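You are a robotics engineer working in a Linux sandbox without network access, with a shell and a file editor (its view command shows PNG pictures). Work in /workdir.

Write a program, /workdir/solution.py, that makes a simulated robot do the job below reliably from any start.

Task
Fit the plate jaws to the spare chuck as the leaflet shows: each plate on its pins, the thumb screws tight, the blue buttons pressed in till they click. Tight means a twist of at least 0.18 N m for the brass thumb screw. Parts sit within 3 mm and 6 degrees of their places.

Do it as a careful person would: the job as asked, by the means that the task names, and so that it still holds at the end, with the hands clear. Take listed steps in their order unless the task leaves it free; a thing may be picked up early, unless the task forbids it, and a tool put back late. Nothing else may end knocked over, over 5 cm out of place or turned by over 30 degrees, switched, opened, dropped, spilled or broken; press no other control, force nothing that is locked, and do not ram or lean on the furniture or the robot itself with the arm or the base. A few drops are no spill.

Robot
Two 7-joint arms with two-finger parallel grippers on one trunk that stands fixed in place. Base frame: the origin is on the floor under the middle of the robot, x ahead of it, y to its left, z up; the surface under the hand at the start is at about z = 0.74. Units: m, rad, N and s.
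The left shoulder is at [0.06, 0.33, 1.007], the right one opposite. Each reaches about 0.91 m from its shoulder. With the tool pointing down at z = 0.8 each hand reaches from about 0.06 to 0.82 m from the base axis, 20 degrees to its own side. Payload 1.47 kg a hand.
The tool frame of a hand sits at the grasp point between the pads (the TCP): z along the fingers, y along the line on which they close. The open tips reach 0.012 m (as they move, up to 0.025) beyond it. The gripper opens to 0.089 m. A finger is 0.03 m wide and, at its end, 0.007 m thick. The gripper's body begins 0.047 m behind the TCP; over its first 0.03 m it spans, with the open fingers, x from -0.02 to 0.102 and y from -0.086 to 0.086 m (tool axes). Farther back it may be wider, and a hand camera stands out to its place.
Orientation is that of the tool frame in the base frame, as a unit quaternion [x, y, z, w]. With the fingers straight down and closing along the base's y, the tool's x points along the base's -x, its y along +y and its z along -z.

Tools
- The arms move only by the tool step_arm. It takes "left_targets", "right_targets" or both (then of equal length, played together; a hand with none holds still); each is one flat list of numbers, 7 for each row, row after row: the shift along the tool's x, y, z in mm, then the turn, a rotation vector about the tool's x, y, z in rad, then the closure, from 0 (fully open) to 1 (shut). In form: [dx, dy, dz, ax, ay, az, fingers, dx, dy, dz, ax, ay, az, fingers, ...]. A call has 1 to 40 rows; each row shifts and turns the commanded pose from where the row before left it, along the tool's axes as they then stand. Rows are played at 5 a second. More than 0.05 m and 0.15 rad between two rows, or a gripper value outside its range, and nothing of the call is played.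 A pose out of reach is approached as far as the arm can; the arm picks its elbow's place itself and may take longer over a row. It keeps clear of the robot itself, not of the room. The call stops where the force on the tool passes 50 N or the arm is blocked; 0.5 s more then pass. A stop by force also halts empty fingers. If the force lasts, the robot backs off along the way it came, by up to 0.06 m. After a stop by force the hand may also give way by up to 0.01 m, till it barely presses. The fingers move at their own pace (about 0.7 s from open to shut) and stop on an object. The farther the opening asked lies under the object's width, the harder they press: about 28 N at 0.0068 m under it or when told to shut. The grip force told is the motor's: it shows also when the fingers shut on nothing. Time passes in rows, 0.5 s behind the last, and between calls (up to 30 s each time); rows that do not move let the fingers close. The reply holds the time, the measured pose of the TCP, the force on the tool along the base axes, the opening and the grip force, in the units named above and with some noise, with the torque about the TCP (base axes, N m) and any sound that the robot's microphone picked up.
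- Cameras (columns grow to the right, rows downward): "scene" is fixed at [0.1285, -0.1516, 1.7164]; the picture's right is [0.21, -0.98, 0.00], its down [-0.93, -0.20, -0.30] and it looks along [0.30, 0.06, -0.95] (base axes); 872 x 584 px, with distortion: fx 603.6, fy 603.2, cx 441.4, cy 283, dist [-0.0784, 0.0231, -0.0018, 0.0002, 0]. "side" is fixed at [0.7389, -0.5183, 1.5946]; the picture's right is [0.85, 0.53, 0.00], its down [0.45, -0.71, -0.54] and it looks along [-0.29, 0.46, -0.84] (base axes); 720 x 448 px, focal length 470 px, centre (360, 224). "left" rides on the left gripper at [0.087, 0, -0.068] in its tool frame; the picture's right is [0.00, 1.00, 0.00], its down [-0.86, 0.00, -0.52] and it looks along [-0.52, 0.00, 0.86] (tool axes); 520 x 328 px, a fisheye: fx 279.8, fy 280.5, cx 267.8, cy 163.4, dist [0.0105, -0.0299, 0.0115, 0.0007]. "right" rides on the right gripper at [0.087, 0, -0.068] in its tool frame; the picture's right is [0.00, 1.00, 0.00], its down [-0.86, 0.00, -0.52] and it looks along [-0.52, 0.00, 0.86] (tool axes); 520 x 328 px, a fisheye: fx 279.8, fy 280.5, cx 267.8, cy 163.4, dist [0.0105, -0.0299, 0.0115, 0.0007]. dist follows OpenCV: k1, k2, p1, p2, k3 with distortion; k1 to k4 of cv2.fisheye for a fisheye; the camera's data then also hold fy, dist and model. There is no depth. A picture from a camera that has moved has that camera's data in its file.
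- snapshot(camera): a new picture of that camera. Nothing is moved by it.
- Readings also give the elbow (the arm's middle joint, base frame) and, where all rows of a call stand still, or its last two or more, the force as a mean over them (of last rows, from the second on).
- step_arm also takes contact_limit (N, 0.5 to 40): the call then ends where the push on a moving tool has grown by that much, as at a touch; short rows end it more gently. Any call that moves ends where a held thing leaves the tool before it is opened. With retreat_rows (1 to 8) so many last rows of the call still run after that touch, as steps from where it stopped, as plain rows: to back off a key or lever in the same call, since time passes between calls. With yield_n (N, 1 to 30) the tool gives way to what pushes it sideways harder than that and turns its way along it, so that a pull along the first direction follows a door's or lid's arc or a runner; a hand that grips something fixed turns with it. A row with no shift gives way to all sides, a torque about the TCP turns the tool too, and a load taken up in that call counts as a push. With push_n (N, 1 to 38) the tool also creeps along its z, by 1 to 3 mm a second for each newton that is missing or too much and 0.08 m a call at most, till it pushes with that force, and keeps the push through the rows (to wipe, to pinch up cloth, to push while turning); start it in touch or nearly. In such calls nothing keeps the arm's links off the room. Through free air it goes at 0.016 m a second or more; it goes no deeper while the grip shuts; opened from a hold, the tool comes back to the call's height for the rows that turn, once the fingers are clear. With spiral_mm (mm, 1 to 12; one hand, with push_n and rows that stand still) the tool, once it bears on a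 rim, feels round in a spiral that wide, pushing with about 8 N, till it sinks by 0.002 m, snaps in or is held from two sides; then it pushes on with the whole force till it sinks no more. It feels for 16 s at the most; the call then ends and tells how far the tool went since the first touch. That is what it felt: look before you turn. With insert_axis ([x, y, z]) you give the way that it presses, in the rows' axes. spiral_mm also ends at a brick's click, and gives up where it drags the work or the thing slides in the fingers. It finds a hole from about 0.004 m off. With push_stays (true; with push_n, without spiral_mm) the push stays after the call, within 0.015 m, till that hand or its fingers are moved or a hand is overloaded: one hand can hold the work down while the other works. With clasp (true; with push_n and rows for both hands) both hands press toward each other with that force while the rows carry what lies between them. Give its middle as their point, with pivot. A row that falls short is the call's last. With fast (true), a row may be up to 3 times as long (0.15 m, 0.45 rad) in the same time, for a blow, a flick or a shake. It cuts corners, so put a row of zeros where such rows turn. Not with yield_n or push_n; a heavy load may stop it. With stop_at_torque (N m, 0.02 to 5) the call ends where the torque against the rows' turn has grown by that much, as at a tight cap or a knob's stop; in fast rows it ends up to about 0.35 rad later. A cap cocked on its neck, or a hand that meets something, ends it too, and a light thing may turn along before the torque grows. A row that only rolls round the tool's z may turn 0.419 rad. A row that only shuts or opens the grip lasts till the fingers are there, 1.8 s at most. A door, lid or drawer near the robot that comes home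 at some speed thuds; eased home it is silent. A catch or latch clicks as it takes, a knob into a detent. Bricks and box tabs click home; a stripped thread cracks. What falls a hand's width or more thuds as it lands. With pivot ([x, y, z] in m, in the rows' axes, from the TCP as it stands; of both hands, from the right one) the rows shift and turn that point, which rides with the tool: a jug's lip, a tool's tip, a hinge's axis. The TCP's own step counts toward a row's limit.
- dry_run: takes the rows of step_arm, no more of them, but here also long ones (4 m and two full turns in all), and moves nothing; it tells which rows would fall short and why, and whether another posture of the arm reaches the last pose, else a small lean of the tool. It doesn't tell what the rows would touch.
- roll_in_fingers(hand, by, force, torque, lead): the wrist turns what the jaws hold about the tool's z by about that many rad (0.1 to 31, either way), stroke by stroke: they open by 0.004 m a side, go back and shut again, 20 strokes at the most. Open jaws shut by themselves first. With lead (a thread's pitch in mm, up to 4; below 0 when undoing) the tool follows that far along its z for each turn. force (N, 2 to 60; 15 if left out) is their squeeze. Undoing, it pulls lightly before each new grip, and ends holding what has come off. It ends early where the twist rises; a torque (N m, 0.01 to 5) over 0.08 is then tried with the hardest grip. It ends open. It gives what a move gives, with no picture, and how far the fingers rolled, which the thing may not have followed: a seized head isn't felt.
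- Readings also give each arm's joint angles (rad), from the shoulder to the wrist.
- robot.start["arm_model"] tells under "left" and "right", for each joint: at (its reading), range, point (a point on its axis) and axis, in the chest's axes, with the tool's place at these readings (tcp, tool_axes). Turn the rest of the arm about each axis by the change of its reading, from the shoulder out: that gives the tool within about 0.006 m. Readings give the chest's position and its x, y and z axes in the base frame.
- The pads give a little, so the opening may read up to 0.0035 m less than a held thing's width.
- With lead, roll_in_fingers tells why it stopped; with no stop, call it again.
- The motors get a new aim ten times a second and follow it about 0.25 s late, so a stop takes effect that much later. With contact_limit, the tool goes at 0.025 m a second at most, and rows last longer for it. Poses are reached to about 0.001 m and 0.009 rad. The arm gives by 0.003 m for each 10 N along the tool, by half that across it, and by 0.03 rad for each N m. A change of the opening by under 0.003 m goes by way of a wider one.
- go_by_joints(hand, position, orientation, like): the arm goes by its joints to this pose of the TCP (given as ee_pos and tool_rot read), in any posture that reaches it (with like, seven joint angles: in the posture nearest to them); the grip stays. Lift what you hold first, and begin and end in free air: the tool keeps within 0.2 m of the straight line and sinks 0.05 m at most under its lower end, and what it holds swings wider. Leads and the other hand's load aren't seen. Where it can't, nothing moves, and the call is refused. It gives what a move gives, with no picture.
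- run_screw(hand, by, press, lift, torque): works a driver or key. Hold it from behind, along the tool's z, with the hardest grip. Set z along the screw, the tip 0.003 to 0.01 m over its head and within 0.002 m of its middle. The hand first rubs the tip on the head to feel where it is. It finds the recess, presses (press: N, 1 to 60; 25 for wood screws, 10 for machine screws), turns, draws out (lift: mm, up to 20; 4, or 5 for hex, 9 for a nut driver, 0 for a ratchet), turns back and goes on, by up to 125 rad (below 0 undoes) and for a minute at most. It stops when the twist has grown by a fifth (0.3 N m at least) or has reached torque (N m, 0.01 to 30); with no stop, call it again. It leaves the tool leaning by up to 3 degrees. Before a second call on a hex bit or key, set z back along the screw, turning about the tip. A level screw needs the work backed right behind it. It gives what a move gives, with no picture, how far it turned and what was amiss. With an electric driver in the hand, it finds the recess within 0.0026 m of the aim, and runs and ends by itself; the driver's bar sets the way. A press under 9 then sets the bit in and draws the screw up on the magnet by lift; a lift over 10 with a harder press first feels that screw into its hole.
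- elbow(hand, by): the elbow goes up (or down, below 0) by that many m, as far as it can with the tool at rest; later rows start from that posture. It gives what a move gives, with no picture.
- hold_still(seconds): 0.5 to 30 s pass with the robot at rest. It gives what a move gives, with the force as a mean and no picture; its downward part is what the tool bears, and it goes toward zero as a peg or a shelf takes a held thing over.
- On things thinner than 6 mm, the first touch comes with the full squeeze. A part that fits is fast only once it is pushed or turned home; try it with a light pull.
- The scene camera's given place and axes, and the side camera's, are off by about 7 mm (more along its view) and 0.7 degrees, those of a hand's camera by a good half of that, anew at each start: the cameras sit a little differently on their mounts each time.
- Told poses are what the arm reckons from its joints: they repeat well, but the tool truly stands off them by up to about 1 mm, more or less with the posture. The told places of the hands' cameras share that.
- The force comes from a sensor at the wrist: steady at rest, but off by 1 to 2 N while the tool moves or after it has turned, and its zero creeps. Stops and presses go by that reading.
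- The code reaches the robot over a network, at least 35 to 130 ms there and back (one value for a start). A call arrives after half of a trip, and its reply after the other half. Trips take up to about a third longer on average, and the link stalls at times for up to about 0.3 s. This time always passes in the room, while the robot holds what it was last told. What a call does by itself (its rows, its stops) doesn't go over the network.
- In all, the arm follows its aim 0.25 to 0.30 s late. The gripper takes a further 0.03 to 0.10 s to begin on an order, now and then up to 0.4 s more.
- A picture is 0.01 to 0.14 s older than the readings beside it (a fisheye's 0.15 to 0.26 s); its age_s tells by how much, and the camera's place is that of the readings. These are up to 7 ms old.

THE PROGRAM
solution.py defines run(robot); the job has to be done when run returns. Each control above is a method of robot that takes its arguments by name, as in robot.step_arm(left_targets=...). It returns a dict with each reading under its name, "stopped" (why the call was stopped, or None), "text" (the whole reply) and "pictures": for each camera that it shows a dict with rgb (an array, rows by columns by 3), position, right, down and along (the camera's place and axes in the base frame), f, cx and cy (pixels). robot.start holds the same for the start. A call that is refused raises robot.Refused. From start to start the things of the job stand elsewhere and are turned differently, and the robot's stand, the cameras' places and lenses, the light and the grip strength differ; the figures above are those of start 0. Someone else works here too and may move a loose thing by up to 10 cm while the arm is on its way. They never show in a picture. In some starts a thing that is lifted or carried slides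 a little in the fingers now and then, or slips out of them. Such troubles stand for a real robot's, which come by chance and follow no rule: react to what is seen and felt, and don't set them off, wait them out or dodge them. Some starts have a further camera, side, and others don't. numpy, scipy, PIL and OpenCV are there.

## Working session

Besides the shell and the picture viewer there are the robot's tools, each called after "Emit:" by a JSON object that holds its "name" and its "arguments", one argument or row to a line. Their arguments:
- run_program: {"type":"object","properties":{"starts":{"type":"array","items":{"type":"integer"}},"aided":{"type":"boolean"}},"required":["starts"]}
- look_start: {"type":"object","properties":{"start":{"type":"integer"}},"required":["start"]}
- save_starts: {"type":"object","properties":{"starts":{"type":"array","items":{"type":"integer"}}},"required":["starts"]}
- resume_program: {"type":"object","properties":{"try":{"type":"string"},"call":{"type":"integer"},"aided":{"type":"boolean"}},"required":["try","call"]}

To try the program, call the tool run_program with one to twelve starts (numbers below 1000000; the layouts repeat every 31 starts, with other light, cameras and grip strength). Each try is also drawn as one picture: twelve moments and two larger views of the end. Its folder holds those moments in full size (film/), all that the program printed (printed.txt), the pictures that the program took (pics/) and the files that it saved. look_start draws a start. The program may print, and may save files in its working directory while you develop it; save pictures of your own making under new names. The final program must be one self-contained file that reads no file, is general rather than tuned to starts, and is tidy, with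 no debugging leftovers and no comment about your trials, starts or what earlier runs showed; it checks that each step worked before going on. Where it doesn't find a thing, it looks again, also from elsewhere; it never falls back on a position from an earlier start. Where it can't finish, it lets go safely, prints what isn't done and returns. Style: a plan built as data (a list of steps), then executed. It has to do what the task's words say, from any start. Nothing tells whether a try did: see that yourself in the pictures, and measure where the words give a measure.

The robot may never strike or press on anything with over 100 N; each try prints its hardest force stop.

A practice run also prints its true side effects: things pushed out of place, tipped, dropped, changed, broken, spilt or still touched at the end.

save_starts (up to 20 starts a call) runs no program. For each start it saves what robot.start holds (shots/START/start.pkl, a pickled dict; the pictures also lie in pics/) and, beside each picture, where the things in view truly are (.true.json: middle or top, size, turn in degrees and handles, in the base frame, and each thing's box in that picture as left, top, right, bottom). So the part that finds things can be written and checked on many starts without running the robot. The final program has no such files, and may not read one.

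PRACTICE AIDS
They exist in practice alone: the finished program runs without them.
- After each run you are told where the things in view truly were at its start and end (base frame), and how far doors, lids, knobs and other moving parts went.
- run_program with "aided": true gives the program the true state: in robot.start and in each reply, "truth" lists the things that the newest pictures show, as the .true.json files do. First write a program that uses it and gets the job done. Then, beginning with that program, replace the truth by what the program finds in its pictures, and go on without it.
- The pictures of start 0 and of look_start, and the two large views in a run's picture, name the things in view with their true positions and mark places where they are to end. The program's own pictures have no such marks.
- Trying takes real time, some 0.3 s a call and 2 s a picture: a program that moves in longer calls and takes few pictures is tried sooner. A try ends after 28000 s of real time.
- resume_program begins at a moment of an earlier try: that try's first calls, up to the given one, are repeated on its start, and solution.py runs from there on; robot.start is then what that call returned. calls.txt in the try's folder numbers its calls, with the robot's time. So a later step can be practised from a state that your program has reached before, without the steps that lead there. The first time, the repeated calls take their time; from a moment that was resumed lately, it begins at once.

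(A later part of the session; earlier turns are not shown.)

```bash
cd /workdir && cat src/a_head.py src/b_view.py
```

```text
"""Fit the plate jaws to the spare chuck: four plates, four thumb screws, eight buttons.

Lengths are in metres and angles in radians. Places are given in the board frame: its origin
is on the table under the chuck's axis, x points to the leaflet, y to the plates' side, z up.
"""
from dataclasses import dataclass, field
from itertools import combinations, product

import cv2
import numpy as np
from scipy.ndimage import map_coordinates
from scipy.optimize import least_squares
from scipy.spatial import cKDTree
from scipy.spatial.transform import Rotation

MM = 0.001
DEG = np.pi / 180
UP = np.array([0.0, 0.0, 1.0])


class Trouble(Exception):
    """A step did not work out; it may be tried again."""


# ---------------------------------------------------------------- poses

def turn(vector):
    """Rotation matrix of a rotation vector."""
    return cv2.Rodrigues(np.asarray(vector, float))[0]


def turn_vector(R):
    return Rotation.from_matrix(R).as_rotvec()


def pose(p=(0, 0, 0), R=np.eye(3)):
    T = np.eye(4)
    T[:3, :3], T[:3, 3] = R, p
    return T


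def inverse(T):
    return pose(-T[:3, :3].T @ T[:3, 3], T[:3, :3].T)


def apply(T, points):
    return np.asarray(points) @ T[:3, :3].T + T[:3, 3]


def shifted(T, by):
    return pose(T[:3, 3] + by, T[:3, :3])


def unit(v):
    return v / (np.linalg.norm(v, axis=-1, keepdims=True) + 1e-12)


def wrap(angle):
    return (angle + np.pi) % (2 * np.pi) - np.pi


def angle_between(a, b):
    return float(np.arccos(np.clip(np.dot(a, b), -1, 1)))


def ramp(value, zero, one):
    return np.clip((value - zero) / (one - zero), 0, 1)


def circle(count):
    angles = np.linspace(0, 2 * np.pi, count, endpoint=False)
    return np.c_[np.cos(angles), np.sin(angles)]


def across(axis):
    """Two unit vectors square to an axis and to each other."""
    first = unit(np.cross(axis, np.eye(3)[np.abs(axis).argmin(axis=-1)]))
    return np.stack([first, np.cross(axis, first)], axis=-2)


def hand_turn(yaw, tilt=0.0):
    """Fingers down with the camera towards yaw; a tilt above zero raises the camera."""
    c, s = np.cos(tilt), np.sin(tilt)
    return turn(yaw * UP) @ np.array([[c, 0, s], [0, -1, 0], [s, 0, -c]])


def hand_yaw(R):
    return np.arctan2(R[0, 1], -R[1, 1])


# ---------------------------------------------------------------- the kit's dimensions

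TABLE_HEIGHT = 0.74
BOARD_TOP = 12 * MM
JAW_TOP = 71.8 * MM
JAW_RADIUS = 54 * MM
PIN_HEIGHT = 7 * MM
PLATE_THICKNESS = 10 * MM
PLATE_WIDTH = 55 * MM
PLATE_TOP = JAW_TOP + PLATE_THICKNESS
PLATE_REST_TOP = 30 * MM

# Holes as x, y, z, radius.
BUTTON_RACK = np.array([[x, y, 24.6, 3.65] for x, y in product((-99.6, -47.6, 4.4), (-239.1, -187.1, -135.1))
                        if (x, y) != (4.4, -239.1)]) * MM
SCREW_RACK = np.array([[x, y, 33.9, 3.65] for x, y in product((60.4, 118.4), (-220, -150))]) * MM
JAW_HOLES = np.array([[JAW_RADIUS * c, JAW_RADIUS * s, JAW_TOP, 3.25 * MM]
                      for c, s in ((1, 0), (0, 1), (-1, 0), (0, -1))])
FIXED_HOLES = np.vstack([BUTTON_RACK, SCREW_RACK, JAW_HOLES])

# A plate's frame: origin on its top face at the screw hole, x towards its round edge.
PLATE_HOLES = np.array([[0, 0, 0, 3.08], [0, -13, 0, 2.88], [0, 13, 0, 2.88],
                        [21, -36, 0, 3.08], [21, 36, 0, 3.08]]) * MM
PLATE_MIDDLE = 13.5 * MM


PLATE_OUTLINE = np.array([[r * np.cos(a) - 54, r * np.sin(a), 0] for r, ends in ((95, (-1, 1)), (40, (1, -1)))
                          for a in np.linspace(*ends, 11) * 43.6 * DEG]) * MM

# The fixed blocks of the kit as x from, x to, y from, y to, top.
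BLOCKS = np.array([[-138.5, 169, -280, 280, 12], [161, 169, -280, 280, 34],
                   [-123, 27.5, -262.5, -112, 24.6], [39.5, 141, -245.5, -125, 33.9],
                   [-66, 66, -19, 19, 71.8], [-19, 19, -66, 66, 71.8]]) * MM
CHUCK_RADIUS, CHUCK_TOP = 52 * MM, 62 * MM
TABLE_EDGE = -183 * MM
LEAFLET_HEIGHT, LEAFLET_WIDTH, LEAFLET_LEAN = 265 * MM, 425 * MM, 0.58


@dataclass(frozen=True)
class Kind:
    """A screw or a button: its head comes first, then the thinner sections down to its tip.

    A section is (from, to, radius at from, radius at to), along the axis from the head's middle.
    Its knurls and rounded corners make the head look smaller than it is; looks is that section.
    """
    name: str
    count: int
    sections: tuple
    looks: tuple

    @property
    def radius(self):
        return self.sections[0][2]

    @property
    def shoulder(self):
        return self.sections[-1][0]

    @property
    def tip(self):
        return self.sections[-1][1]


def in_mm(*lengths):
    return tuple(length * MM for length in lengths)


SCREW = Kind("thumb screw", 4, (in_mm(-6, 6, 13, 13), in_mm(6, 11, 6.5, 6.5), in_mm(11, 28, 2.75, 2.75)),
             in_mm(-5.8, 5.8, 12.5, 12.5))
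BUTTON = Kind("button", 8, (in_mm(-9, 9, 10, 8.75), in_mm(9, 17, 2.7, 2.7)), in_mm(-8.7, 8.6, 10, 8.65))


@dataclass(eq=False)
class Part:
    """A screw or button: the middle of its head, and its axis from there to its tip."""
    kind: Kind
    centre: np.ndarray
    axis: np.ndarray
    edges: tuple = field(default=None, repr=False)

    def at(self, along):
        return self.centre + along * self.axis

    def moved(self, T):
        return Part(self.kind, apply(T, self.centre), T[:3, :3] @ self.axis)

    def slices(self, count=3):
        """Rings of points on the surface: for each section, so many rings."""
        ring = circle(16) @ across(self.axis)
        return np.array([[self.at(t) + r * ring for t, r in zip(np.linspace(t0, t1, count), np.linspace(r0, r1, count))]
                         for t0, t1, r0, r1 in self.kind.sections])

    @property
    def lean(self):
        return angle_between(self.axis, -UP)


def seat_of(jaw):
    """Pose of a plate that sits on the jaw at this angle."""
    R = turn(jaw * UP)
    return pose(R @ [JAW_RADIUS, 0, PLATE_TOP], R)


def holes_of(plate):
    return np.c_[apply(plate, PLATE_HOLES[:, :3]), PLATE_HOLES[:, 3]]


# ---------------------------------------------------------------- the hand's dimensions

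FULL_GAP = 88.8 * MM
PAD_HALF_WIDTH = 15 * MM
# A finger's outline: distance behind its tip, half its width, its thickness out from the pad's face.
FINGER = np.array([[0, 16, 7], [8, 16, 7], [14, 16, 13], [34, 16, 13], [42, 20, 20], [57, 20, 35], [80, 20, 50]]) * MM


def tip_reach(gap):
    """How far the finger tips reach beyond the TCP at this opening."""
    return np.sqrt((55 * MM) ** 2 - (gap / 2 - 8.9 * MM) ** 2) - 30.4 * MM


def finger_rings(gap):
    """The corners of the cross sections of the finger on the tool's +y side."""
    return np.array([[[x, gap / 2 + y, tip_reach(gap) - back] for x, y in ((-w, 0), (w, 0), (w, out), (-w, out))]
                     for back, w, out in FINGER])


# ---------------------------------------------------------------- pictures

class View:
    """A picture of a hand's fisheye camera, with the poses of the camera and of the tool."""

    def __init__(self, picture, camera, tool):
        self.rgb = np.asarray(picture["rgb"])
        self.gray = self.rgb.astype(np.float32).mean(axis=2)
        self.focal = np.array([picture["f"], picture["fy"]])
        self.centre = np.array([picture["cx"], picture["cy"]])
        self.dist = np.asarray(picture["dist"], float)
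        self.camera, self.tool = camera, tool
        self.gap, self.wood = FULL_GAP, np.zeros(2)
        self.cache = {}

    @property
    def eye(self):
        return self.camera[:3, 3]

    def spread(self, angle):
        t, k = np.minimum(angle * angle, 2.5), self.dist
        return 1 + t * (k[0] + t * (k[1] + t * (k[2] + t * k[3])))

    def project(self, points, camera=None):
        camera = self.camera if camera is None else camera
        q = (np.asarray(points) - camera[:3, 3]) @ camera[:3, :3]
        r = np.hypot(q[..., 0], q[..., 1]) + 1e-12
        angle = np.arctan2(r, q[..., 2])
        return q[..., :2] * (angle * self.spread(angle) / r)[..., None] * self.focal + self.centre

    def ray(self, pixels):
        xy = (np.asarray(pixels, float) - self.centre) / self.focal
        r = np.hypot(xy[..., 0], xy[..., 1]) + 1e-12
        angle = r
        for _ in range(6):
            angle = r / self.spread(angle)
        q = np.concatenate([xy * (np.sin(angle) / r)[..., None], np.cos(angle)[..., None]], axis=-1)
        return q @ self.camera[:3, :3].T

    def hit(self, pixels, height):
        """Where the pixels' rays meet the level plane at this height."""
        ray = self.ray(pixels)
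        return self.eye + ray * ((height - self.eye[2]) / np.minimum(ray[..., 2], -1e-3))[..., None]

    def inside(self, pixels, border=3):
        rows, columns = self.gray.shape
        return np.all((pixels > border) & (pixels < [columns - 1 - border, rows - 1 - border]), axis=-1)

    def shift(self, by):
        self.camera, self.tool = shifted(self.camera, by), shifted(self.tool, by)

    def hues(self):
        """How much yellower and how much redder than the kit's wood each pixel is."""
        if "hues" not in self.cache:
            log = np.log(cv2.GaussianBlur(self.rgb.astype(np.float32), (0, 0), 0.6) + 6)
            self.cache["hues"] = np.stack([log[..., 1] - log[..., 2], log[..., 0] - log[..., 1]], axis=-1)
        return np.moveaxis(self.cache["hues"] - self.wood.astype(np.float32), -1, 0)

    def tint(self, kind):
        """From 0 to 1: how much each pixel has the colour of this kind of part."""
        if kind not in self.cache:
            yellow, red = self.hues()
            if kind is SCREW:
                self.cache[kind] = ramp(yellow, 0.12, 0.42) * ramp(red - 0.2 * yellow, 0.35, 0.2)
            else:
                self.cache[kind] = ramp(yellow, -0.5, -0.85) * ramp(np.abs(red - 0.7 * yellow), 0.55, 0.35)
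        return self.cache[kind]

    def votes(self, kind, places):
        """From 0 to 1: how much each place shows a lone patch of this kind's colour and size."""
        pixels = self.project(places)
        size = kind.radius * self.focal[0] / np.linalg.norm(places - self.eye, axis=1)
        sums = cv2.integral(self.tint(kind))

        def box(half):
            ends = [np.clip(np.round(pixels + 0.5 + sign * half[:, None]), 0, self.gray.shape[::-1]).astype(int)
                    for sign in (-1, 1)]
            (x0, y0), (x1, y1) = ends[0].T, ends[1].T
            return np.array([sums[y1, x1] + sums[y0, x0] - sums[y0, x1] - sums[y1, x0], (x1 - x0) * (y1 - y0) + 1e-3])

        inner, outer = box(0.75 * size), box(1.8 * size) - box(1.2 * size)
        return np.clip(inner[0] / inner[1] - 1.5 * outer[0] / (outer[1] + 1), 0, 1) * self.inside(pixels)

    def fingers(self):
        """Mask of the pixels that the hand's own fingers cover."""
        if "fingers" not in self.cache:
            mask = np.zeros(self.gray.shape, np.uint8)
            for side in (-1, 1):
                rings = finger_rings(self.gap) * [1, side, 1]
                for pair in zip(rings, rings[1:]):
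                    pixels = self.project(apply(self.tool, np.vstack(pair)))
                    cv2.fillConvexPoly(mask, cv2.convexHull(np.round(pixels).astype(np.int32)), 1)
            self.cache["fingers"] = cv2.dilate(mask, np.ones((5, 5), np.uint8)).astype(np.float32)
        return self.cache["fingers"]

    def dots(self):
        """Pixels of small dark round spots."""
        if "dots" not in self.cache:
            gray = cv2.GaussianBlur(self.gray, (0, 0), 0.6)
            ground = cv2.morphologyEx(gray, cv2.MORPH_CLOSE, cv2.getStructuringElement(cv2.MORPH_ELLIPSE, (23, 23)))
            depth = (ground - gray) / (ground + 8)
            found = []
            for level in (0.5, 0.3):
                _, _, stats, centres = cv2.connectedComponentsWithStats((depth > level).astype(np.uint8))
                for (_, _, w, h, area), centre in zip(stats[1:], centres[1:]):
                    if (4 <= area <= 400 and max(w, h) <= 2.6 * min(w, h) and area >= 0.55 * w * h
                            and all(np.hypot(*(centre - other)) > 3 for other in found)):
                        found.append(centre)
            self.cache["dots"] = np.array(found).reshape(-1, 2)
        return self.cache["dots"]

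    def rim(self, centre, radius, R=np.eye(3), reach=1.6 * MM):
        """Pixel of the middle of a hole's rim near this place, or None if no clean rim shows."""
        ring = circle(24)
        terms = np.c_[ring, np.ones(len(ring))]
        radii = radius + np.linspace(-reach, reach, 33)
        for _ in range(3):
            pixels = self.project(centre + (ring @ R[:, :2].T)[:, None] * radii[:, None])
            if not self.inside(pixels, 1).all():
                return None
            gray = sample(self.gray, pixels)
            slope = cv2.GaussianBlur(np.gradient(gray, axis=1), (0, 0), 1.5, sigmaY=0.01)
            near = np.abs(np.arange(len(radii)) - slope.argmax(axis=1)[:, None]) < 9
            weight = np.clip(slope - 0.5 * slope.max(axis=1, keepdims=True), 0, None) * near
            edge = (weight * radii).sum(axis=1) / (weight.sum(axis=1) + 1e-9)
            trust = np.ones(len(ring))
            for _ in range(4):
                fit = np.linalg.lstsq(terms * trust[:, None], edge * trust, rcond=None)[0]
                miss = terms @ fit - edge
                trust = 1 / np.sqrt(1 + (miss / (0.15 * MM)) ** 2)
            centre = centre + R[:, :2] @ fit[:2]
        pixel_size = np.linalg.norm(centre - self.eye) / self.focal[0]
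        clean = (np.quantile(np.abs(miss), 0.7) < 0.12 * MM + 0.2 * pixel_size
                 and abs(fit[2] - radius) < 0.4 * MM + 0.3 * pixel_size
                 and np.median(gray[:, 2] / (gray[:, -1] + 1)) < 0.85)
        return self.project(centre) if clean else None

    def match(self, holes, within, R=np.eye(3)):
        """The holes that show within this distance of their places, and their pixels."""
        kept, pixels = [], []
        for index, hole in enumerate(holes):
            centre, sight = hole[:3], hole[:3] - self.eye
            if -np.dot(unit(sight), R[:, 2]) < 0.45 or not self.inside(self.project(centre)):
                continue
            starts = [centre]
            if len(self.dots()):
                rays = self.ray(self.dots())
                places = self.eye + rays * (sight @ R[:, 2] / np.minimum(rays @ R[:, 2], -1e-3))[:, None]
                nearest = places[np.linalg.norm(places - centre, axis=1).argmin()]
                if np.linalg.norm(nearest - centre) < within:
                    starts.insert(0, nearest)
            for start in starts:
                pixel = self.rim(start, hole[3], R)
                if pixel is not None and np.linalg.norm(np.cross(self.ray(pixel), sight)) < within:
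                    kept.append(index)
                    pixels.append(pixel)
                    break
        return np.array(kept, int), np.array(pixels).reshape(-1, 2)


def sample(image, pixels):
    return map_coordinates(image, [pixels[..., 1], pixels[..., 0]], order=1, mode="nearest")


def nudge(x):
    """The small pose change given by a shift in mm and a rotation vector in mrad."""
    return pose(x[:3] * MM, turn(x[3:6] * 0.001))


def find_board(view, turned=40, moved=1.0):
    """Match the fixed holes to a picture's dots: the number that agree and the board's pose."""
    best = (0, None)
    if len(view.dots()) < 6:
        return best
    levels, level = np.unique(FIXED_HOLES[:, 2], return_inverse=True)
    seen = np.array([view.hit(view.dots(), z)[:, :2] for z in levels])[level]
    for yaw in sorted(np.arange(-turned, turned + 1, 2) * DEG, key=abs):
        votes = seen - (FIXED_HOLES[:, :3] @ turn(yaw * UP).T)[:, None, :2]
        tries = votes[:len(BUTTON_RACK) + len(SCREW_RACK)].reshape(-1, 2)
        tries = tries[np.abs(tries).max(axis=1) < moved]
        misses = np.transpose([cKDTree(own).query(tries)[0] for own in votes])
        scores = np.clip(1.3 - misses / (8 * MM), 0, 1).sum(axis=1)
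        if len(tries) and scores.max() > best[0] + 0.05:
            best = (scores.max(), pose([*tries[scores.argmax()], 0], turn(yaw * UP)))
    return best


def wood_hues(view):
    """The hues at places of the board that show in a picture."""
    places = np.array([[x, y, BOARD_TOP] for x, y in product(np.arange(-0.12, 0.15, 0.01), np.arange(-0.25, 0.11, 0.01))
                       if np.hypot(x, y) > 0.09])
    pixels = view.project(places)
    pixels = pixels[view.inside(pixels) & (sample(view.fingers(), pixels) == 0) & (sample(view.gray, pixels) < 200)]
    return np.array([sample(hue, pixels) for hue in view.hues()])
```

```bash
cd /workdir && cat src/c_arm.py src/d_terrain.py
```

```text
# ---------------------------------------------------------------- the arms

class Chain:
    """The kinematics of one arm, in the base frame."""

    def __init__(self, start, side):
        model, chest = start["arm_model"][side], np.array(start["chest position"])
        self.at, self.limits = np.array(model["at"]), np.array(model["range"])
        self.points, self.axes = np.array(model["point"]) + chest, unit(np.array(model["axis"]))
        self.tool = pose(model["tcp"] + chest, Rotation.from_matrix(np.transpose(model["tool_axes"])).as_matrix())
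        self.sense = self.axes[0, 2]

    def forward(self, q):
        T, points, axes = np.eye(4), [], []
        for point, axis, angle in zip(self.points, self.axes, q - self.at):
            points.append(apply(T, point))
            axes.append(T[:3, :3] @ axis)
            R = turn(axis * angle)
            T = T @ pose(point - R @ point, R)
        return T @ self.tool, np.array(points), np.array(axes)

    def bearing(self, p):
        return np.arctan2(p[1] - self.points[0, 1], p[0] - self.points[0, 0])

    def posture(self, T):
        """Joint angles for this pose with the elbow up, or None if they come near a limit."""
        bearing = self.bearing(T[:3, 3])
        q = np.array([self.sense * bearing, 0.2, 0, 1.9, 0, 1.1, self.sense * wrap(bearing - hand_yaw(T[:3, :3]))])
        free = [0, 1, 3, 4, 5, 6]
        for _ in range(40):
            now, points, axes = self.forward(q)
            miss = np.r_[T[:3, 3] - now[:3, 3], 0.3 * turn_vector(T[:3, :3] @ now[:3, :3].T)]
            if np.linalg.norm(miss) < 0.5 * MM:
                easy = 0.65 < q[3] < 2.95 and abs(q[4]) < 1.7 and 0.25 < q[5] < 2.6 and abs(q[6]) < 2.7
                return q if easy and abs(q[1]) < 1.8 else None
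            J = np.vstack([np.cross(axes, now[:3, 3] - points).T, 0.3 * axes.T])[:, free]
            step = np.linalg.solve(J.T @ J + 1e-4 * np.eye(6), J.T @ miss)
            q[free] += step * min(1, 0.4 / np.abs(step).max())
        return None


class Arm:
    """One arm with its hand and camera; takes and gives poses in the board frame."""

    def __init__(self, robot, side):
        self.robot, self.side = robot, side
        self.chain = Chain(robot.start, side)
        self.board = pose([0, 0, TABLE_HEIGHT])
        self.closure = 0.0
        self.reply = robot.start
        self.aim = self.measured()
        picture = robot.start["pictures"][side]
        self.told_mount = inverse(self.chain.tool) @ pose(picture["position"], camera_axes(picture))
        self.mount = self.told_mount
        self.wood = np.zeros(2)

    def reading(self, name):
        return np.array(self.reply[f"{self.side}_{name}"])

    def measured(self):
        return pose(self.reading("ee_pos"), Rotation.from_quat(self.reading("tool_rot")).as_matrix())

    @property
    def pose(self):
        return inverse(self.board) @ self.measured()

    @property
    def gap(self):
        return float(self.reading("finger_gap"))

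    @property
    def force(self):
        return self.board[:3, :3].T @ self.reading("ft_force")

    def heard(self, sound):
        return sound in str(self.reply.get("heard", ""))

    def reaches(self, T):
        return self.chain.posture(self.board @ T) is not None

    def take(self, reply, kept=False):
        """Note a reply. Unless the aim is known to be kept, the tool's pose is the new aim."""
        self.reply = reply
        if reply["stopped"] or not kept:
            self.aim = self.measured()
        return reply

    def play(self, aims=(), rest=1, **options):
        """Send the tool through these base frame poses, one row each."""
        aims = list(aims) + [aims[-1] if len(aims) else self.aim] * rest
        for first in range(0, len(aims), 40):
            rows = []
            for aim in aims[first:first + 40]:
                step = inverse(self.aim) @ aim
                rows += [*step[:3, 3] / MM, *turn_vector(step[:3, :3]), self.closure]
                self.aim = aim
            reply = self.robot.step_arm(**{f"{self.side}_targets": [float(x) for x in rows]}, **options)
            if self.take(reply, kept="push_n" not in options)["stopped"]:
                break
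        return self.reply

    def way(self, start, goal, stride):
        """Poses along a straight line; the hand turns the way round that its last joint allows."""
        ends = []
        for T in (start, goal):
            bearing, yaw = self.chain.bearing(T[:3, 3]), hand_yaw(T[:3, :3])
            ends.append((bearing - wrap(bearing - yaw), turn(-yaw * UP) @ T[:3, :3]))
        (yaw0, lean0), (yaw1, lean1) = ends
        lean, shift = turn_vector(lean0.T @ lean1), goal[:3, 3] - start[:3, 3]
        count = max(np.linalg.norm(shift) / stride, np.hypot(yaw1 - yaw0, np.linalg.norm(lean)) / 0.13, 1)
        return [pose(start[:3, 3] + s * shift, turn((yaw0 + s * (yaw1 - yaw0)) * UP) @ lean0 @ turn(s * lean))
                for s in np.linspace(0, 1, int(np.ceil(count)) + 1)[1:]]

    def move(self, *goals, stride=40 * MM, rest=1, **options):
        aims = [self.aim]
        for goal in goals:
            aims += self.way(aims[-1], self.board @ goal, stride)
        return self.play(aims[1:], rest, **options)

    def fly(self, *goals, **options):
        """Move through free air; what the tool misses its aim by corrects the later moves."""
        stopped = self.move(*goals, **options)["stopped"]
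        off = inverse(self.aim) @ self.measured()
        far = np.linalg.norm(off[:3, 3]) > 3 * MM or np.linalg.norm(turn_vector(off[:3, :3])) > 1.5 * DEG
        share = 1.0 if far else 0.5
        self.aim = self.aim @ pose(share * off[:3, 3], turn(share * turn_vector(off[:3, :3])))
        if stopped:
            raise Trouble(f"the {self.side} arm was stopped: {stopped}")

    def swing(self, goal):
        """Go to a pose in free air by the joints, which also puts the elbow back up."""
        T = self.board @ goal
        q = self.chain.posture(T)
        if q is None:
            raise Trouble(f"the {self.side} arm cannot reach a pose")
        self.take(self.robot.go_by_joints(hand=self.side, position=T[:3, 3].tolist(), like=q.tolist(),
                                          orientation=Rotation.from_matrix(T[:3, :3]).as_quat().tolist()))

    def set_gap(self, gap, now=True):
        self.closure = float(np.clip(1 - gap / FULL_GAP, 0, 1))
        if now:
            self.play()

    def view_of(self, picture):
        axes = camera_axes(picture) @ self.told_mount[:3, :3].T
        tool = inverse(self.board) @ pose(self.reading("ee_pos"), axes)
        view = View(picture, tool @ self.mount, tool)
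        view.gap, view.wood = self.gap, self.wood
        return view

    def look(self):
        return self.view_of(self.robot.snapshot(camera=self.side)["pictures"][self.side])

    def looking_at(self, target, yaw, tilt, distance):
        """Tool pose that puts the target in the middle of the picture."""
        R = hand_turn(yaw, tilt)
        return pose(target - R @ apply(self.told_mount, [0, 0, distance]), R)

    def calibrate(self, views):
        """Fit the camera's seat on the hand and the board's pose to the holes in several views."""
        for view in views:
            score, found = find_board(view, turned=2, moved=0.04)
            if score >= 5:
                view.camera = inverse(found) @ view.camera
        for within in (6 * MM, 3 * MM, 1.5 * MM):
            matches = [view.match(FIXED_HOLES, within) for view in views]
            if sum(len(kept) >= 3 for kept, _ in matches) < 4:
                raise Trouble(f"the {self.side} camera shows too few holes")

            def tools(x):
                return [shifted(inverse(nudge(x[6:12])) @ view.tool, own * MM)
                        for view, own in zip(views, x[12:].reshape(-1, 3))]

            def misses(x):
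                mount = self.mount @ nudge(x[:6])
                return np.concatenate([(view.project(FIXED_HOLES[kept, :3], tool @ mount) - pixels).ravel()
                                       for view, tool, (kept, pixels) in zip(views, tools(x), matches)]
                                      + [x[:6] * 0.01, x[9:11] * 0.2, x[12:] * 0.4,
                                         [0.5 * (x[8] + (self.board[2, 3] - TABLE_HEIGHT) / MM)]])

            x = least_squares(misses, np.zeros(12 + 3 * len(views)), loss="soft_l1", f_scale=0.3).x
            self.mount, self.board = self.mount @ nudge(x[:6]), self.board @ nudge(x[6:12])
            for view, tool in zip(views, tools(x)):
                view.tool, view.camera = inverse(nudge(x[6:12])) @ view.tool, tool @ self.mount
        self.wood = np.median(np.hstack([wood_hues(view) for view in views]), axis=1) + self.wood
        for view in views:
            view.tool, view.wood = view.camera @ inverse(self.mount), self.wood


def camera_axes(picture):
    return Rotation.from_matrix(np.transpose([picture["right"], picture["down"], picture["along"]])).as_matrix()


# ---------------------------------------------------------------- what stands on the table

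class Terrain:
    """The height of whatever stands on the table, on a grid of 1 mm; all counts as solid down to the table."""
    CORNER, SHAPE = np.array([-0.36, -0.62]), (900, 1240)
    MARGINS = in_mm(1, 2, 3, 5, 8)

    def __init__(self, heights=None):
        self.heights = np.zeros(self.SHAPE, np.float32) if heights is None else heights.copy()
        self.holes = FIXED_HOLES
        self.grown = {}

    @classmethod
    def cells(cls, points):
        cells = np.round((points[..., :2] - cls.CORNER) / MM).astype(np.int32)
        return np.clip(cells, 0, np.array(cls.SHAPE) - 1)

    def height(self, points):
        cells = self.cells(points)
        return self.heights[cells[..., 0], cells[..., 1]]

    def add(self, points, top=None):
        """Stand a solid on the table: the hull of these points, as high as the highest."""
        cells = self.cells(points)
        (x0, y0), (x1, y1) = cells.min(axis=0), cells.max(axis=0) + 1
        mask = np.zeros((x1 - x0, y1 - y0), np.uint8)
        cv2.fillConvexPoly(mask, cv2.convexHull((cells - [x0, y0])[:, ::-1].astype(np.int32)), 1)
        area = self.heights[x0:x1, y0:y1]
        np.maximum(area, mask * (points[:, 2].max() if top is None else top), out=area)
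        self.grown = {}

    def lift(self, heights):
        np.maximum(self.heights, heights, out=self.heights, casting="unsafe")
        self.grown = {}

    def add_part(self, part):
        for rings in part.slices():
            for pair in zip(rings, rings[1:]):
                self.add(np.vstack(pair))

    def add_plate(self, plate):
        outline = apply(plate, PLATE_OUTLINE)
        for k in range(len(outline) // 2 - 1):
            self.add(outline[[k, k + 1, -k - 2, -k - 1]])

    def over(self, points, margin):
        """How far each point is over the terrain grown by this margin on all sides."""
        if margin not in self.grown:
            disc = cv2.getStructuringElement(cv2.MORPH_ELLIPSE, (2 * round(margin / MM) + 1,) * 2)
            self.grown[margin] = cv2.dilate(self.heights, disc) + np.float32(margin)
        cells = self.cells(points)
        return points[..., 2] - self.grown[margin][cells[..., 0], cells[..., 1]]

    def clearance(self, poses, *bodies):
        """For each pose of the hand, the widest margin that the points of these bodies keep; 0 if none."""
        result, free = np.zeros(len(poses)), np.arange(len(poses))
        for margin in self.MARGINS:
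            for points in bodies:
                free = free[np.concatenate([
                    self.over(points @ np.swapaxes(poses[some, :3, :3], 1, 2) + poses[some, None, :3, 3], margin).min(axis=1) > 0
                    for some in np.array_split(free, 1 + len(free) // 500)])]
            result[free] = margin
        return result


def kit_terrain():
    terrain = Terrain()
    for x0, x1, y0, y1, top in BLOCKS:
        terrain.add(np.array([[x, y, top] for x, y in product((x0, x1), (y0, y1))]))
    terrain.add(circle(32) * CHUCK_RADIUS, CHUCK_TOP)
    for jaw in np.arange(4) * 90 * DEG:
        for pin in holes_of(seat_of(jaw))[1:3]:
            terrain.add(pin[:2] + circle(8) * pin[3], JAW_TOP + PIN_HEIGHT)
    return terrain


def add_cloths(terrain, views):
    """Add whatever large coloured things lie round the board, as far up as all views agree on them."""
    step, masks = 3, []
    xs, ys = (corner + np.arange(0, size, step) * MM for corner, size in zip(Terrain.CORNER, Terrain.SHAPE))
    grid = np.stack(np.meshgrid(xs, ys, indexing="ij"), axis=-1)
    beside = (terrain.height(grid) == 0) & (grid[..., 0] > TABLE_EDGE) & (np.abs(grid[..., 1]) > 0.27)
    for view in views:
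        yellow, red = view.hues()
        masks.append(((np.abs(red + 0.12) > 0.3) | (yellow < -0.6)).astype(np.float32))
    heights = np.zeros(beside.shape, np.float32)
    for z in np.arange(4, 34, 4) * MM:
        points, seen, plain = np.c_[grid[beside], np.full(beside.sum(), z)], 0, 0
        for view, mask in zip(views, masks):
            pixels = view.project(points)
            shown = view.inside(pixels) & (sample(view.fingers(), pixels) == 0)
            shown &= np.linalg.norm(points[:, :2] - view.eye[:2], axis=1) < view.eye[2]
            seen, plain = seen + shown, plain + shown * (1 - sample(mask, pixels))
        solid = np.zeros(beside.shape, np.uint8)
        solid[beside] = (seen > 0) & (plain < 0.5 + 0.1 * seen)
        solid = cv2.morphologyEx(solid, cv2.MORPH_OPEN, cv2.getStructuringElement(cv2.MORPH_ELLIPSE, (9, 9)))
        solid = cv2.morphologyEx(solid, cv2.MORPH_CLOSE, np.ones((25, 25), np.uint8))
        heights[solid > 0] = z + 3 * MM
    cells = (np.indices(Terrain.SHAPE) + step // 2) // step
    terrain.lift(np.pad(heights, (0, 1))[cells[0], cells[1]])


def add_leaflet(terrain, views):
    """Add the leaning leaflet: it lies in the plane where the views of its coloured drawings meet."""
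    eyes, rays, labels = [], [], []
    for index, view in enumerate(views):
        for label, kind in enumerate((SCREW, BUTTON)):
            _, _, stats, centres = cv2.connectedComponentsWithStats((view.tint(kind) > 0.35).astype(np.uint8))
            own = view.ray(centres[1:][(stats[1:, 4] >= 6) & (stats[1:, 4] < 250)])
            eyes += [view.eye] * len(own)
            rays += list(own)
            labels += [(index, label)] * len(own)
    eyes, rays, labels = np.array(eyes), np.array(rays), np.array(labels)

    def meetings(foot, slope, within):
        normal = np.array([1, -slope, -LEAFLET_LEAN])
        points = eyes + rays * ((foot - eyes @ normal) / np.maximum(rays @ normal, 0.05))[:, None]
        kept = np.flatnonzero((points[:, 2] > 40 * MM) & (points[:, 2] < LEAFLET_HEIGHT) & (rays @ normal > 0.05))
        pairs = kept[cKDTree(np.c_[points[kept], labels[kept, 1]]).query_pairs(within, output_type="ndarray")]
        pairs = pairs[labels[pairs[:, 0], 0] != labels[pairs[:, 1], 0]]
        return points, pairs

    def score(plane):
        points, pairs = meetings(*plane, 4 * MM)
        return np.sum(1 - np.linalg.norm(points[pairs[:, 0]] - points[pairs[:, 1]], axis=1) / (4 * MM))

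    best = max(product(np.arange(0.17, 0.36, 0.005), np.arange(-0.3, 0.31, 0.03)), key=score)
    best = max(product(best[0] + np.arange(-4, 5) * MM, best[1] + np.arange(-3, 4) * 0.01), key=score)
    (foot, slope), ends = (BLOCKS[0, 1] + 20 * MM, 0), (-1, 1)
    if score(best) > 40:
        (foot, slope), (points, pairs) = best, meetings(*best, 2.5 * MM)
        drawings = points[np.unique(pairs)]
        first = np.quantile(drawings[:, 1] + slope * (drawings[:, 0] - foot), 0.02) - 29 * MM
        ends = (first, first + LEAFLET_WIDTH)
    x, y = np.indices(Terrain.SHAPE) * MM + Terrain.CORNER[:, None, None]
    along = y + slope * (x - foot)
    terrain.lift(np.clip((x - foot - slope * y + 3 * MM) / LEAFLET_LEAN, 0, LEAFLET_HEIGHT)
                 * ((along > ends[0]) & (along < ends[1])))
```

```bash
cd /workdir && cat src/e_parts.py src/f_plates.py
```

```text
# ---------------------------------------------------------------- finding screws and buttons

OUTLINE_NORMALS = circle(48)[:25]
SPOKES = 32


def off_outline(sections, centres, axes, eyes, rays):
    """By how much each ray passes outside the part's outline; poses along the first axis, rays along the second."""
    end_on = axes @ rays.T
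    side_on = np.sqrt(np.maximum(1 - end_on ** 2, 1e-8))
    offsets = eyes - centres[:, None]
    offsets = offsets - (offsets * rays).sum(axis=-1, keepdims=True) * rays
    along = (offsets * axes[:, None]).sum(axis=-1) / side_on
    beside = np.sqrt(np.maximum((offsets ** 2).sum(axis=-1) - along ** 2, 0))
    cos, sin = OUTLINE_NORMALS.T
    lengthwise = side_on[..., None] * cos
    round_about = np.sqrt(1 - lengthwise ** 2)
    reach = along[..., None] * cos + beside[..., None] * sin
    return np.min([(reach - np.maximum(t0 * lengthwise + r0 * round_about, t1 * lengthwise + r1 * round_about)).max(axis=-1)
                   for t0, t1, r0, r1 in sections], axis=0)


def coloured(kind):
    """The sections that have the part's colour: all but the steel shank."""
    return kind.looks, *kind.sections[1:-1]


def outlines(kind):
    """The outlines that show as edges: of the coloured body, and of either face of the head."""
    t0, t1, r0, r1 = kind.looks
    return coloured(kind), [(t0, t0, r0, r0)], [(t1, t1, r1, r1)]


def edges_in(view, part, which, within=None, held=False):
    """Edge points near one of the part's outlines, or else where its colour ends: eye, ray, weight, which."""
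    kind, sections = part.kind, outlines(part.kind)[which]
    middle = part.at(sections[0][0]) if which else part.centre
    sight = middle - view.eye
    pixel_size = np.linalg.norm(sight) / view.focal[0]
    radii = np.arange(3 * MM, kind.radius + 9 * MM, pixel_size / 3)
    spokes = circle(SPOKES) @ across(unit(sight))
    points = middle + spokes[:, None] * radii[:, None]
    pixels = view.project(points)
    colours = cv2.remap(view.rgb.astype(np.float32), *pixels.astype(np.float32).transpose(2, 0, 1), cv2.INTER_CUBIC)
    steps = np.linalg.norm(cv2.GaussianBlur(np.gradient(colours, axis=1), (0, 0), 1.5, sigmaY=0.01), axis=2) * 3
    tint, index = sample(view.tint(kind), pixels), np.arange(len(radii))
    beyond = tint[:, np.minimum(index + 6, index[-1])]
    before = np.max([tint[:, np.maximum(index - back, 0)] for back in (3, 6, 9)], axis=0)
    likely = np.sqrt(steps) * (beyond if which else 1 - beyond)
    if within:
        rays = unit(points[:, ::6] - view.eye).reshape(-1, 3)
        off = off_outline(sections, part.centre[None], part.axis[None], view.eye, rays).reshape(len(spokes), -1)
        off = np.array([np.interp(radii, radii[::6], row, right=1) for row in off])
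        likely *= (0.4 + 0.6 * before) * np.exp(-0.5 * (off / within) ** 2)
    else:
        likely *= before
    likely[:, 1:-1] *= (steps[:, 1:-1] >= steps[:, :-2]) & (steps[:, 1:-1] >= steps[:, 2:])
    likely[:, [0, -1]] = 0
    rows, best = np.arange(len(spokes)), likely.argmax(axis=1)
    ends, pixels = points[rows, best], pixels[rows, best]
    keep = (likely[rows, best] > 1.1) & view.inside(pixels) & (held | (sample(view.fingers(), pixels) == 0))
    rays = unit(ends - view.eye)
    if which:
        keep &= off_outline(coloured(kind), part.centre[None], part.axis[None], view.eye, rays)[0] < -3 * pixel_size
    trust = ramp(likely[rows, best], 0, 3) / (0.2 * MM + 0.3 * pixel_size)
    return np.c_[np.tile(view.eye, (len(rays), 1)), rays, trust, np.full(len(rays), which)][keep]


def fit_outline(kind, centres, axes, edges, rounds=8, firm=(0.02, 0.3)):
    """Fit several poses to the edges at once; firm holds them near their start (per mm, per rad)."""
    def moved(x):
        return centres + x[:, :3] * MM, unit(axes + (x[:, None, 3:] @ sideways)[:, 0] * 0.1)

    def misses(x):
        poses = moved(x)
        return np.hstack([off_outline(sections, *poses, own[:, :3], own[:, 3:6]) * own[:, 6]
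                          for sections, own in groups if len(own)])

    groups = [(sections, edges[edges[:, 7] == which]) for which, sections in enumerate(outlines(kind))]
    sideways, x = across(axes), np.zeros((len(axes), 5))
    stiffness = np.repeat([firm[0], firm[1] * 0.1], [3, 2]) ** 2
    for scale in np.geomspace(3, 1, rounds):
        miss = misses(x)
        J = np.stack([(misses(x + step) - miss) / 0.1 for step in 0.1 * np.eye(5)], axis=-1)
        weighted = np.swapaxes(J / (1 + (miss / scale) ** 2)[..., None], 1, 2)
        normal = weighted @ J + np.diag(stiffness + 0.3)
        x -= np.clip(np.linalg.solve(normal, weighted @ miss[..., None] + (stiffness * x)[..., None])[..., 0], -3, 3)
    return *moved(x), 1 / (1 + misses(x) ** 2)


def shank_shown(views, part):
    """How clearly a steel shank shows where this pose puts it, from 0 up."""
    t0, t1, radius, _ = part.kind.sections[-1]
    contrasts = []
    for view in views:
        line = np.array([part.at(t) for t in np.linspace(t0 + 2 * MM, t1 - MM, 6)])
        rays = unit(line - view.eye)
        behind = rays[0] @ part.axis > 0
        shown = off_outline(coloured(part.kind), part.centre[None], part.axis[None], view.eye, rays)[0] > MM
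        sideways = unit(np.cross(rays, part.axis))
        pixels = view.project(line[:, None] + sideways[:, None] * (np.array([-2, -0.6, 0, 0.6, 2]) * radius)[:, None])
        keep = (shown | ~behind) & view.inside(pixels).all(axis=1) & (sample(view.fingers(), pixels).max(axis=1) == 0)
        colours = np.stack([np.log(sample(view.gray, pixels) + 10), *(2 * sample(hue, pixels) for hue in view.hues())], -1)
        steps = np.linalg.norm(colours[:, 1:4, None] - colours[:, None, [0, 4]], axis=-1).min(axis=2).max(axis=1)
        contrasts += list((np.minimum(steps, 0.6) - sample(view.tint(part.kind), pixels[:, 2]) * 0.3 - 0.2)[keep])
    return np.sum(contrasts) / (len(contrasts) + 6)


def rest_gap(part, ground):
    """How far the part floats over what it rests on; below 0, how far it sinks in."""
    rings = part.slices(5)
    in_hole = np.linalg.norm(ground.holes[:, :2] - part.at(part.kind.tip)[:2], axis=1).min() < 4 * MM
    points = (rings[:-1] if in_hole and part.lean < 25 * DEG else rings).reshape(-1, 3)
    gaps = points[:, 2:] - ground.height(points[:, None, :2] + circle(8) * 3 * MM)
    return float(np.clip(0, gaps.min(), gaps.max(axis=1).min()))


def refine(views, part, held=False, **options):
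    """Fit a pose to the edges near its outlines; gives the part and the share of its outline that edges bear out."""
    for within in (2.5 * MM, 1.5 * MM):
        edges = np.vstack([edges_in(view, part, which, within, held) for view in views
                           for which in (0, 1 if (part.centre - view.eye) @ part.axis > 0 else 2)])
        if len(edges) < 12:
            return part, 0.0
        edges = edges[np.argsort(edges[:, 7], kind="stable")]
        centres, axes, agreement = fit_outline(part.kind, part.centre[None], part.axis[None], edges, 5, **options)
        part = Part(part.kind, centres[0], axes[0], edges)
    return part, agreement[0] @ np.where(edges[:, 7] == 0, 1, 0.4) / (SPOKES * len(views))


def fit_part(views, kind, centre, ground):
    """The pose that best explains the colour patch at this place, and how well it does."""
    rough = Part(kind, centre, -UP)
    edges = np.vstack([edges_in(view, rough, 0) for view in views])
    if len(edges) < 24:
        return rough, 0.0
    axes = unit(np.vstack([-UP, np.c_[circle(5), -np.ones(5)], np.c_[circle(8)[:4], np.zeros(4)]]))
    centres, axes, agreement = fit_outline(kind, np.tile(centre, (len(axes), 1)), axes, edges[::1 + len(edges) // 130])
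    order, starts = np.argsort(-agreement.mean(axis=1)), []
    for k in order:
        if (agreement[k].mean() > agreement[order[0]].mean() - 0.12 and len(starts) < 2
                and all(abs(axes[k] @ other.axis) < 0.96 for other in starts)):
            starts.append(Part(kind, centres[k], axes[k]))
    fits = [(*refine(views, Part(kind, start.centre, sense * start.axis)), 0) for start in starts for sense in (1, -1)]
    fits += [(*refine(views, Part(kind, starts[0].centre, axis), firm=(0.02, 1000)), 0.04) for axis in (UP, -UP)]

    def merit(fit):
        part, share, bonus = fit
        if DEBUG>1: print('         ',part.centre*1e3,round(part.lean/DEG),'share %.2f gap %.1f shank %.2f'%(share,rest_gap(part,ground)*1e3,shank_shown(views,part)))
        floating = np.clip(abs(rest_gap(part, ground)) - 1.5 * MM, 0, 6 * MM)
        return share + bonus + 0.5 * shank_shown(views, part) - 40 * floating

    return max(fits, key=merit)[:2]


def showing(views, part, ground):
    """The views that have a free sight of the part's head."""
    def free(view):
        pixel = view.project(part.centre)
        sight = part.centre + np.linspace(15 * MM, 120 * MM, 22)[:, None] * unit(view.eye - part.centre)
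        return (view.inside(pixel, 8) and sample(view.fingers(), pixel[None])[0] == 0
                and np.all(sight[:, 2] > ground.height(sight)))

    return [view for view in views if free(view)]


def find_parts(views, kind, ground, places):
    """The parts of this kind that two or more views show near these places."""
    votes = np.array([view.votes(kind, places) for view in views])
    keep = votes.sum(axis=0) > 0.9
    votes, places, found = votes[:, keep], places[keep], []
    while votes.size and votes.sum(axis=0).max() > 0.9:
        best = votes.sum(axis=0).argmax()
        rough = Part(kind, places[best], -UP)
        voters = [view for view, vote in zip(views, votes[:, best]) if vote > 0.25]
        dazzled = [view for view in showing(views, rough, ground)
                   if view not in voters and sample(view.gray, view.project(rough.centre[None]))[0] > 205]
        part, share = fit_part(voters + dazzled, kind, rough.centre, ground) if len(voters) > 1 else (rough, 0)
        if DEBUG: print('   ', kind.name, places[best]*1e3, votes[:, best].sum().round(1), len(voters), len(dazzled), '->', part.centre*1e3, round(part.lean/DEG), 'share %.2f gap %.1f'%(share, rest_gap(part, ground)*1e3))
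        good = share + 0.25 * np.sort(votes[:, best])[-3:].mean() > 0.62 and abs(rest_gap(part, ground)) < 8 * MM
        votes[:, np.linalg.norm(places - rough.centre, axis=1) < 12 * MM] = 0
        if good and all(np.linalg.norm(part.centre - other.centre) > 12 * MM for other in found):
            part.share=share; part.votes=votes[:, best].sum()
            found.append(part)
            for view, row in zip(views, votes):
                sight = part.centre - view.eye
                row[np.linalg.norm(np.cross(unit(places - view.eye), sight), axis=1) < kind.radius + 4 * MM] = 0
    return found


def places_over(ground, low, high):
    """Places on a grid between two corners where the middle of a head could be."""
    grid = np.stack(np.meshgrid(*(np.arange(a, b, 4 * MM) for a, b in zip(low, high))), axis=-1).reshape(-1, 2)
    return np.vstack([np.c_[grid, ground.height(grid) + lift] for lift in np.arange(6, 36, 5.5) * MM])

DEBUG=False

# ---------------------------------------------------------------- finding plates

def fit_plate(views, guess, within=4 * MM):
    """The pose of the plate whose holes show near this guess, or None."""
    for within in (within, 1.5 * MM):
        matches = [(view, *view.match(holes_of(guess), within, guess[:3, :3])) for view in views]
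        matches = [match for match in matches if len(match[1]) >= 2]
        shown = {hole for _, kept, _ in matches for hole in kept}
        if len(shown) < 3 or not shown & {3, 4}:
            return None

        def misses(x):
            holes = holes_of(guess @ nudge(x))[:, :3]
            return np.concatenate([(view.project(holes[kept]) - pixels).ravel() for view, kept, pixels in matches]
                                  + [x[3:5] * 0.01])

        fit = least_squares(misses, np.zeros(6), loss="soft_l1", f_scale=0.3)
        guess = guess @ nudge(fit.x)
    return guess if np.quantile(np.abs(fit.fun), 0.7) < 1.0 else None


def plate_guesses(view):
    """Level poses that put a plate's holes on dots of the picture."""
    guesses = []
    for height in in_mm(12, 22, 30, 42, 60, 82):
        dots = view.hit(view.dots(), height)
        tree = cKDTree(dots)
        for i, j in tree.query_pairs(29 * MM):
            middle, along = (dots[i] + dots[j]) / 2, dots[j] - dots[i]
            if np.linalg.norm(along) > 22 * MM and tree.query(middle)[0] < 2 * MM:
                for side in (-1, 1):
                    guess = pose(middle, turn((np.arctan2(along[1], along[0]) + side * np.pi / 2) * UP))
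                    misses = tree.query(holes_of(guess)[:, :3])[0]
                    if misses[3:].min() < 7 * MM:
                        guesses.append((np.minimum(misses, 7 * MM).sum(), guess, view))
    return guesses


def find_plates(views):
    found = []
    for _, guess, view in sorted((guess for view in views for guess in plate_guesses(view)), key=lambda g: g[0]):
        sight = unit(guess[:3, 3] - view.eye)
        if all(np.linalg.norm(np.cross(sight, plate[:3, 3] - view.eye)) > 15 * MM for plate in found):
            plate = fit_plate([view], guess, 7 * MM)
            if plate is not None and plate[2, 2] > 0.7 and -10 * MM < plate[2, 3] < 120 * MM:
                better = fit_plate(views, plate, 5 * MM)
                found.append(plate if better is None else better)
    return found


def register(view, holes):
    """Correct a view's poses by the known holes that it shows; gives how many those are."""
    for within in (3 * MM, 1.5 * MM):
        kept, pixels = view.match(holes, within)
        if len(kept) < 2:
            return 0

        def change(x):
            about = pose(view.tool[:3, 3])
            return about @ nudge(x) @ inverse(about)

        def misses(x):
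            return np.r_[(view.project(holes[kept, :3], change(x) @ view.camera) - pixels).ravel(), x[:3] * 0.15, x[3:] * 0.06]

        correction = change(least_squares(misses, np.zeros(6), loss="soft_l1", f_scale=0.3).x)
        view.camera, view.tool = correction @ view.camera, correction @ view.tool
    return len(kept)
```

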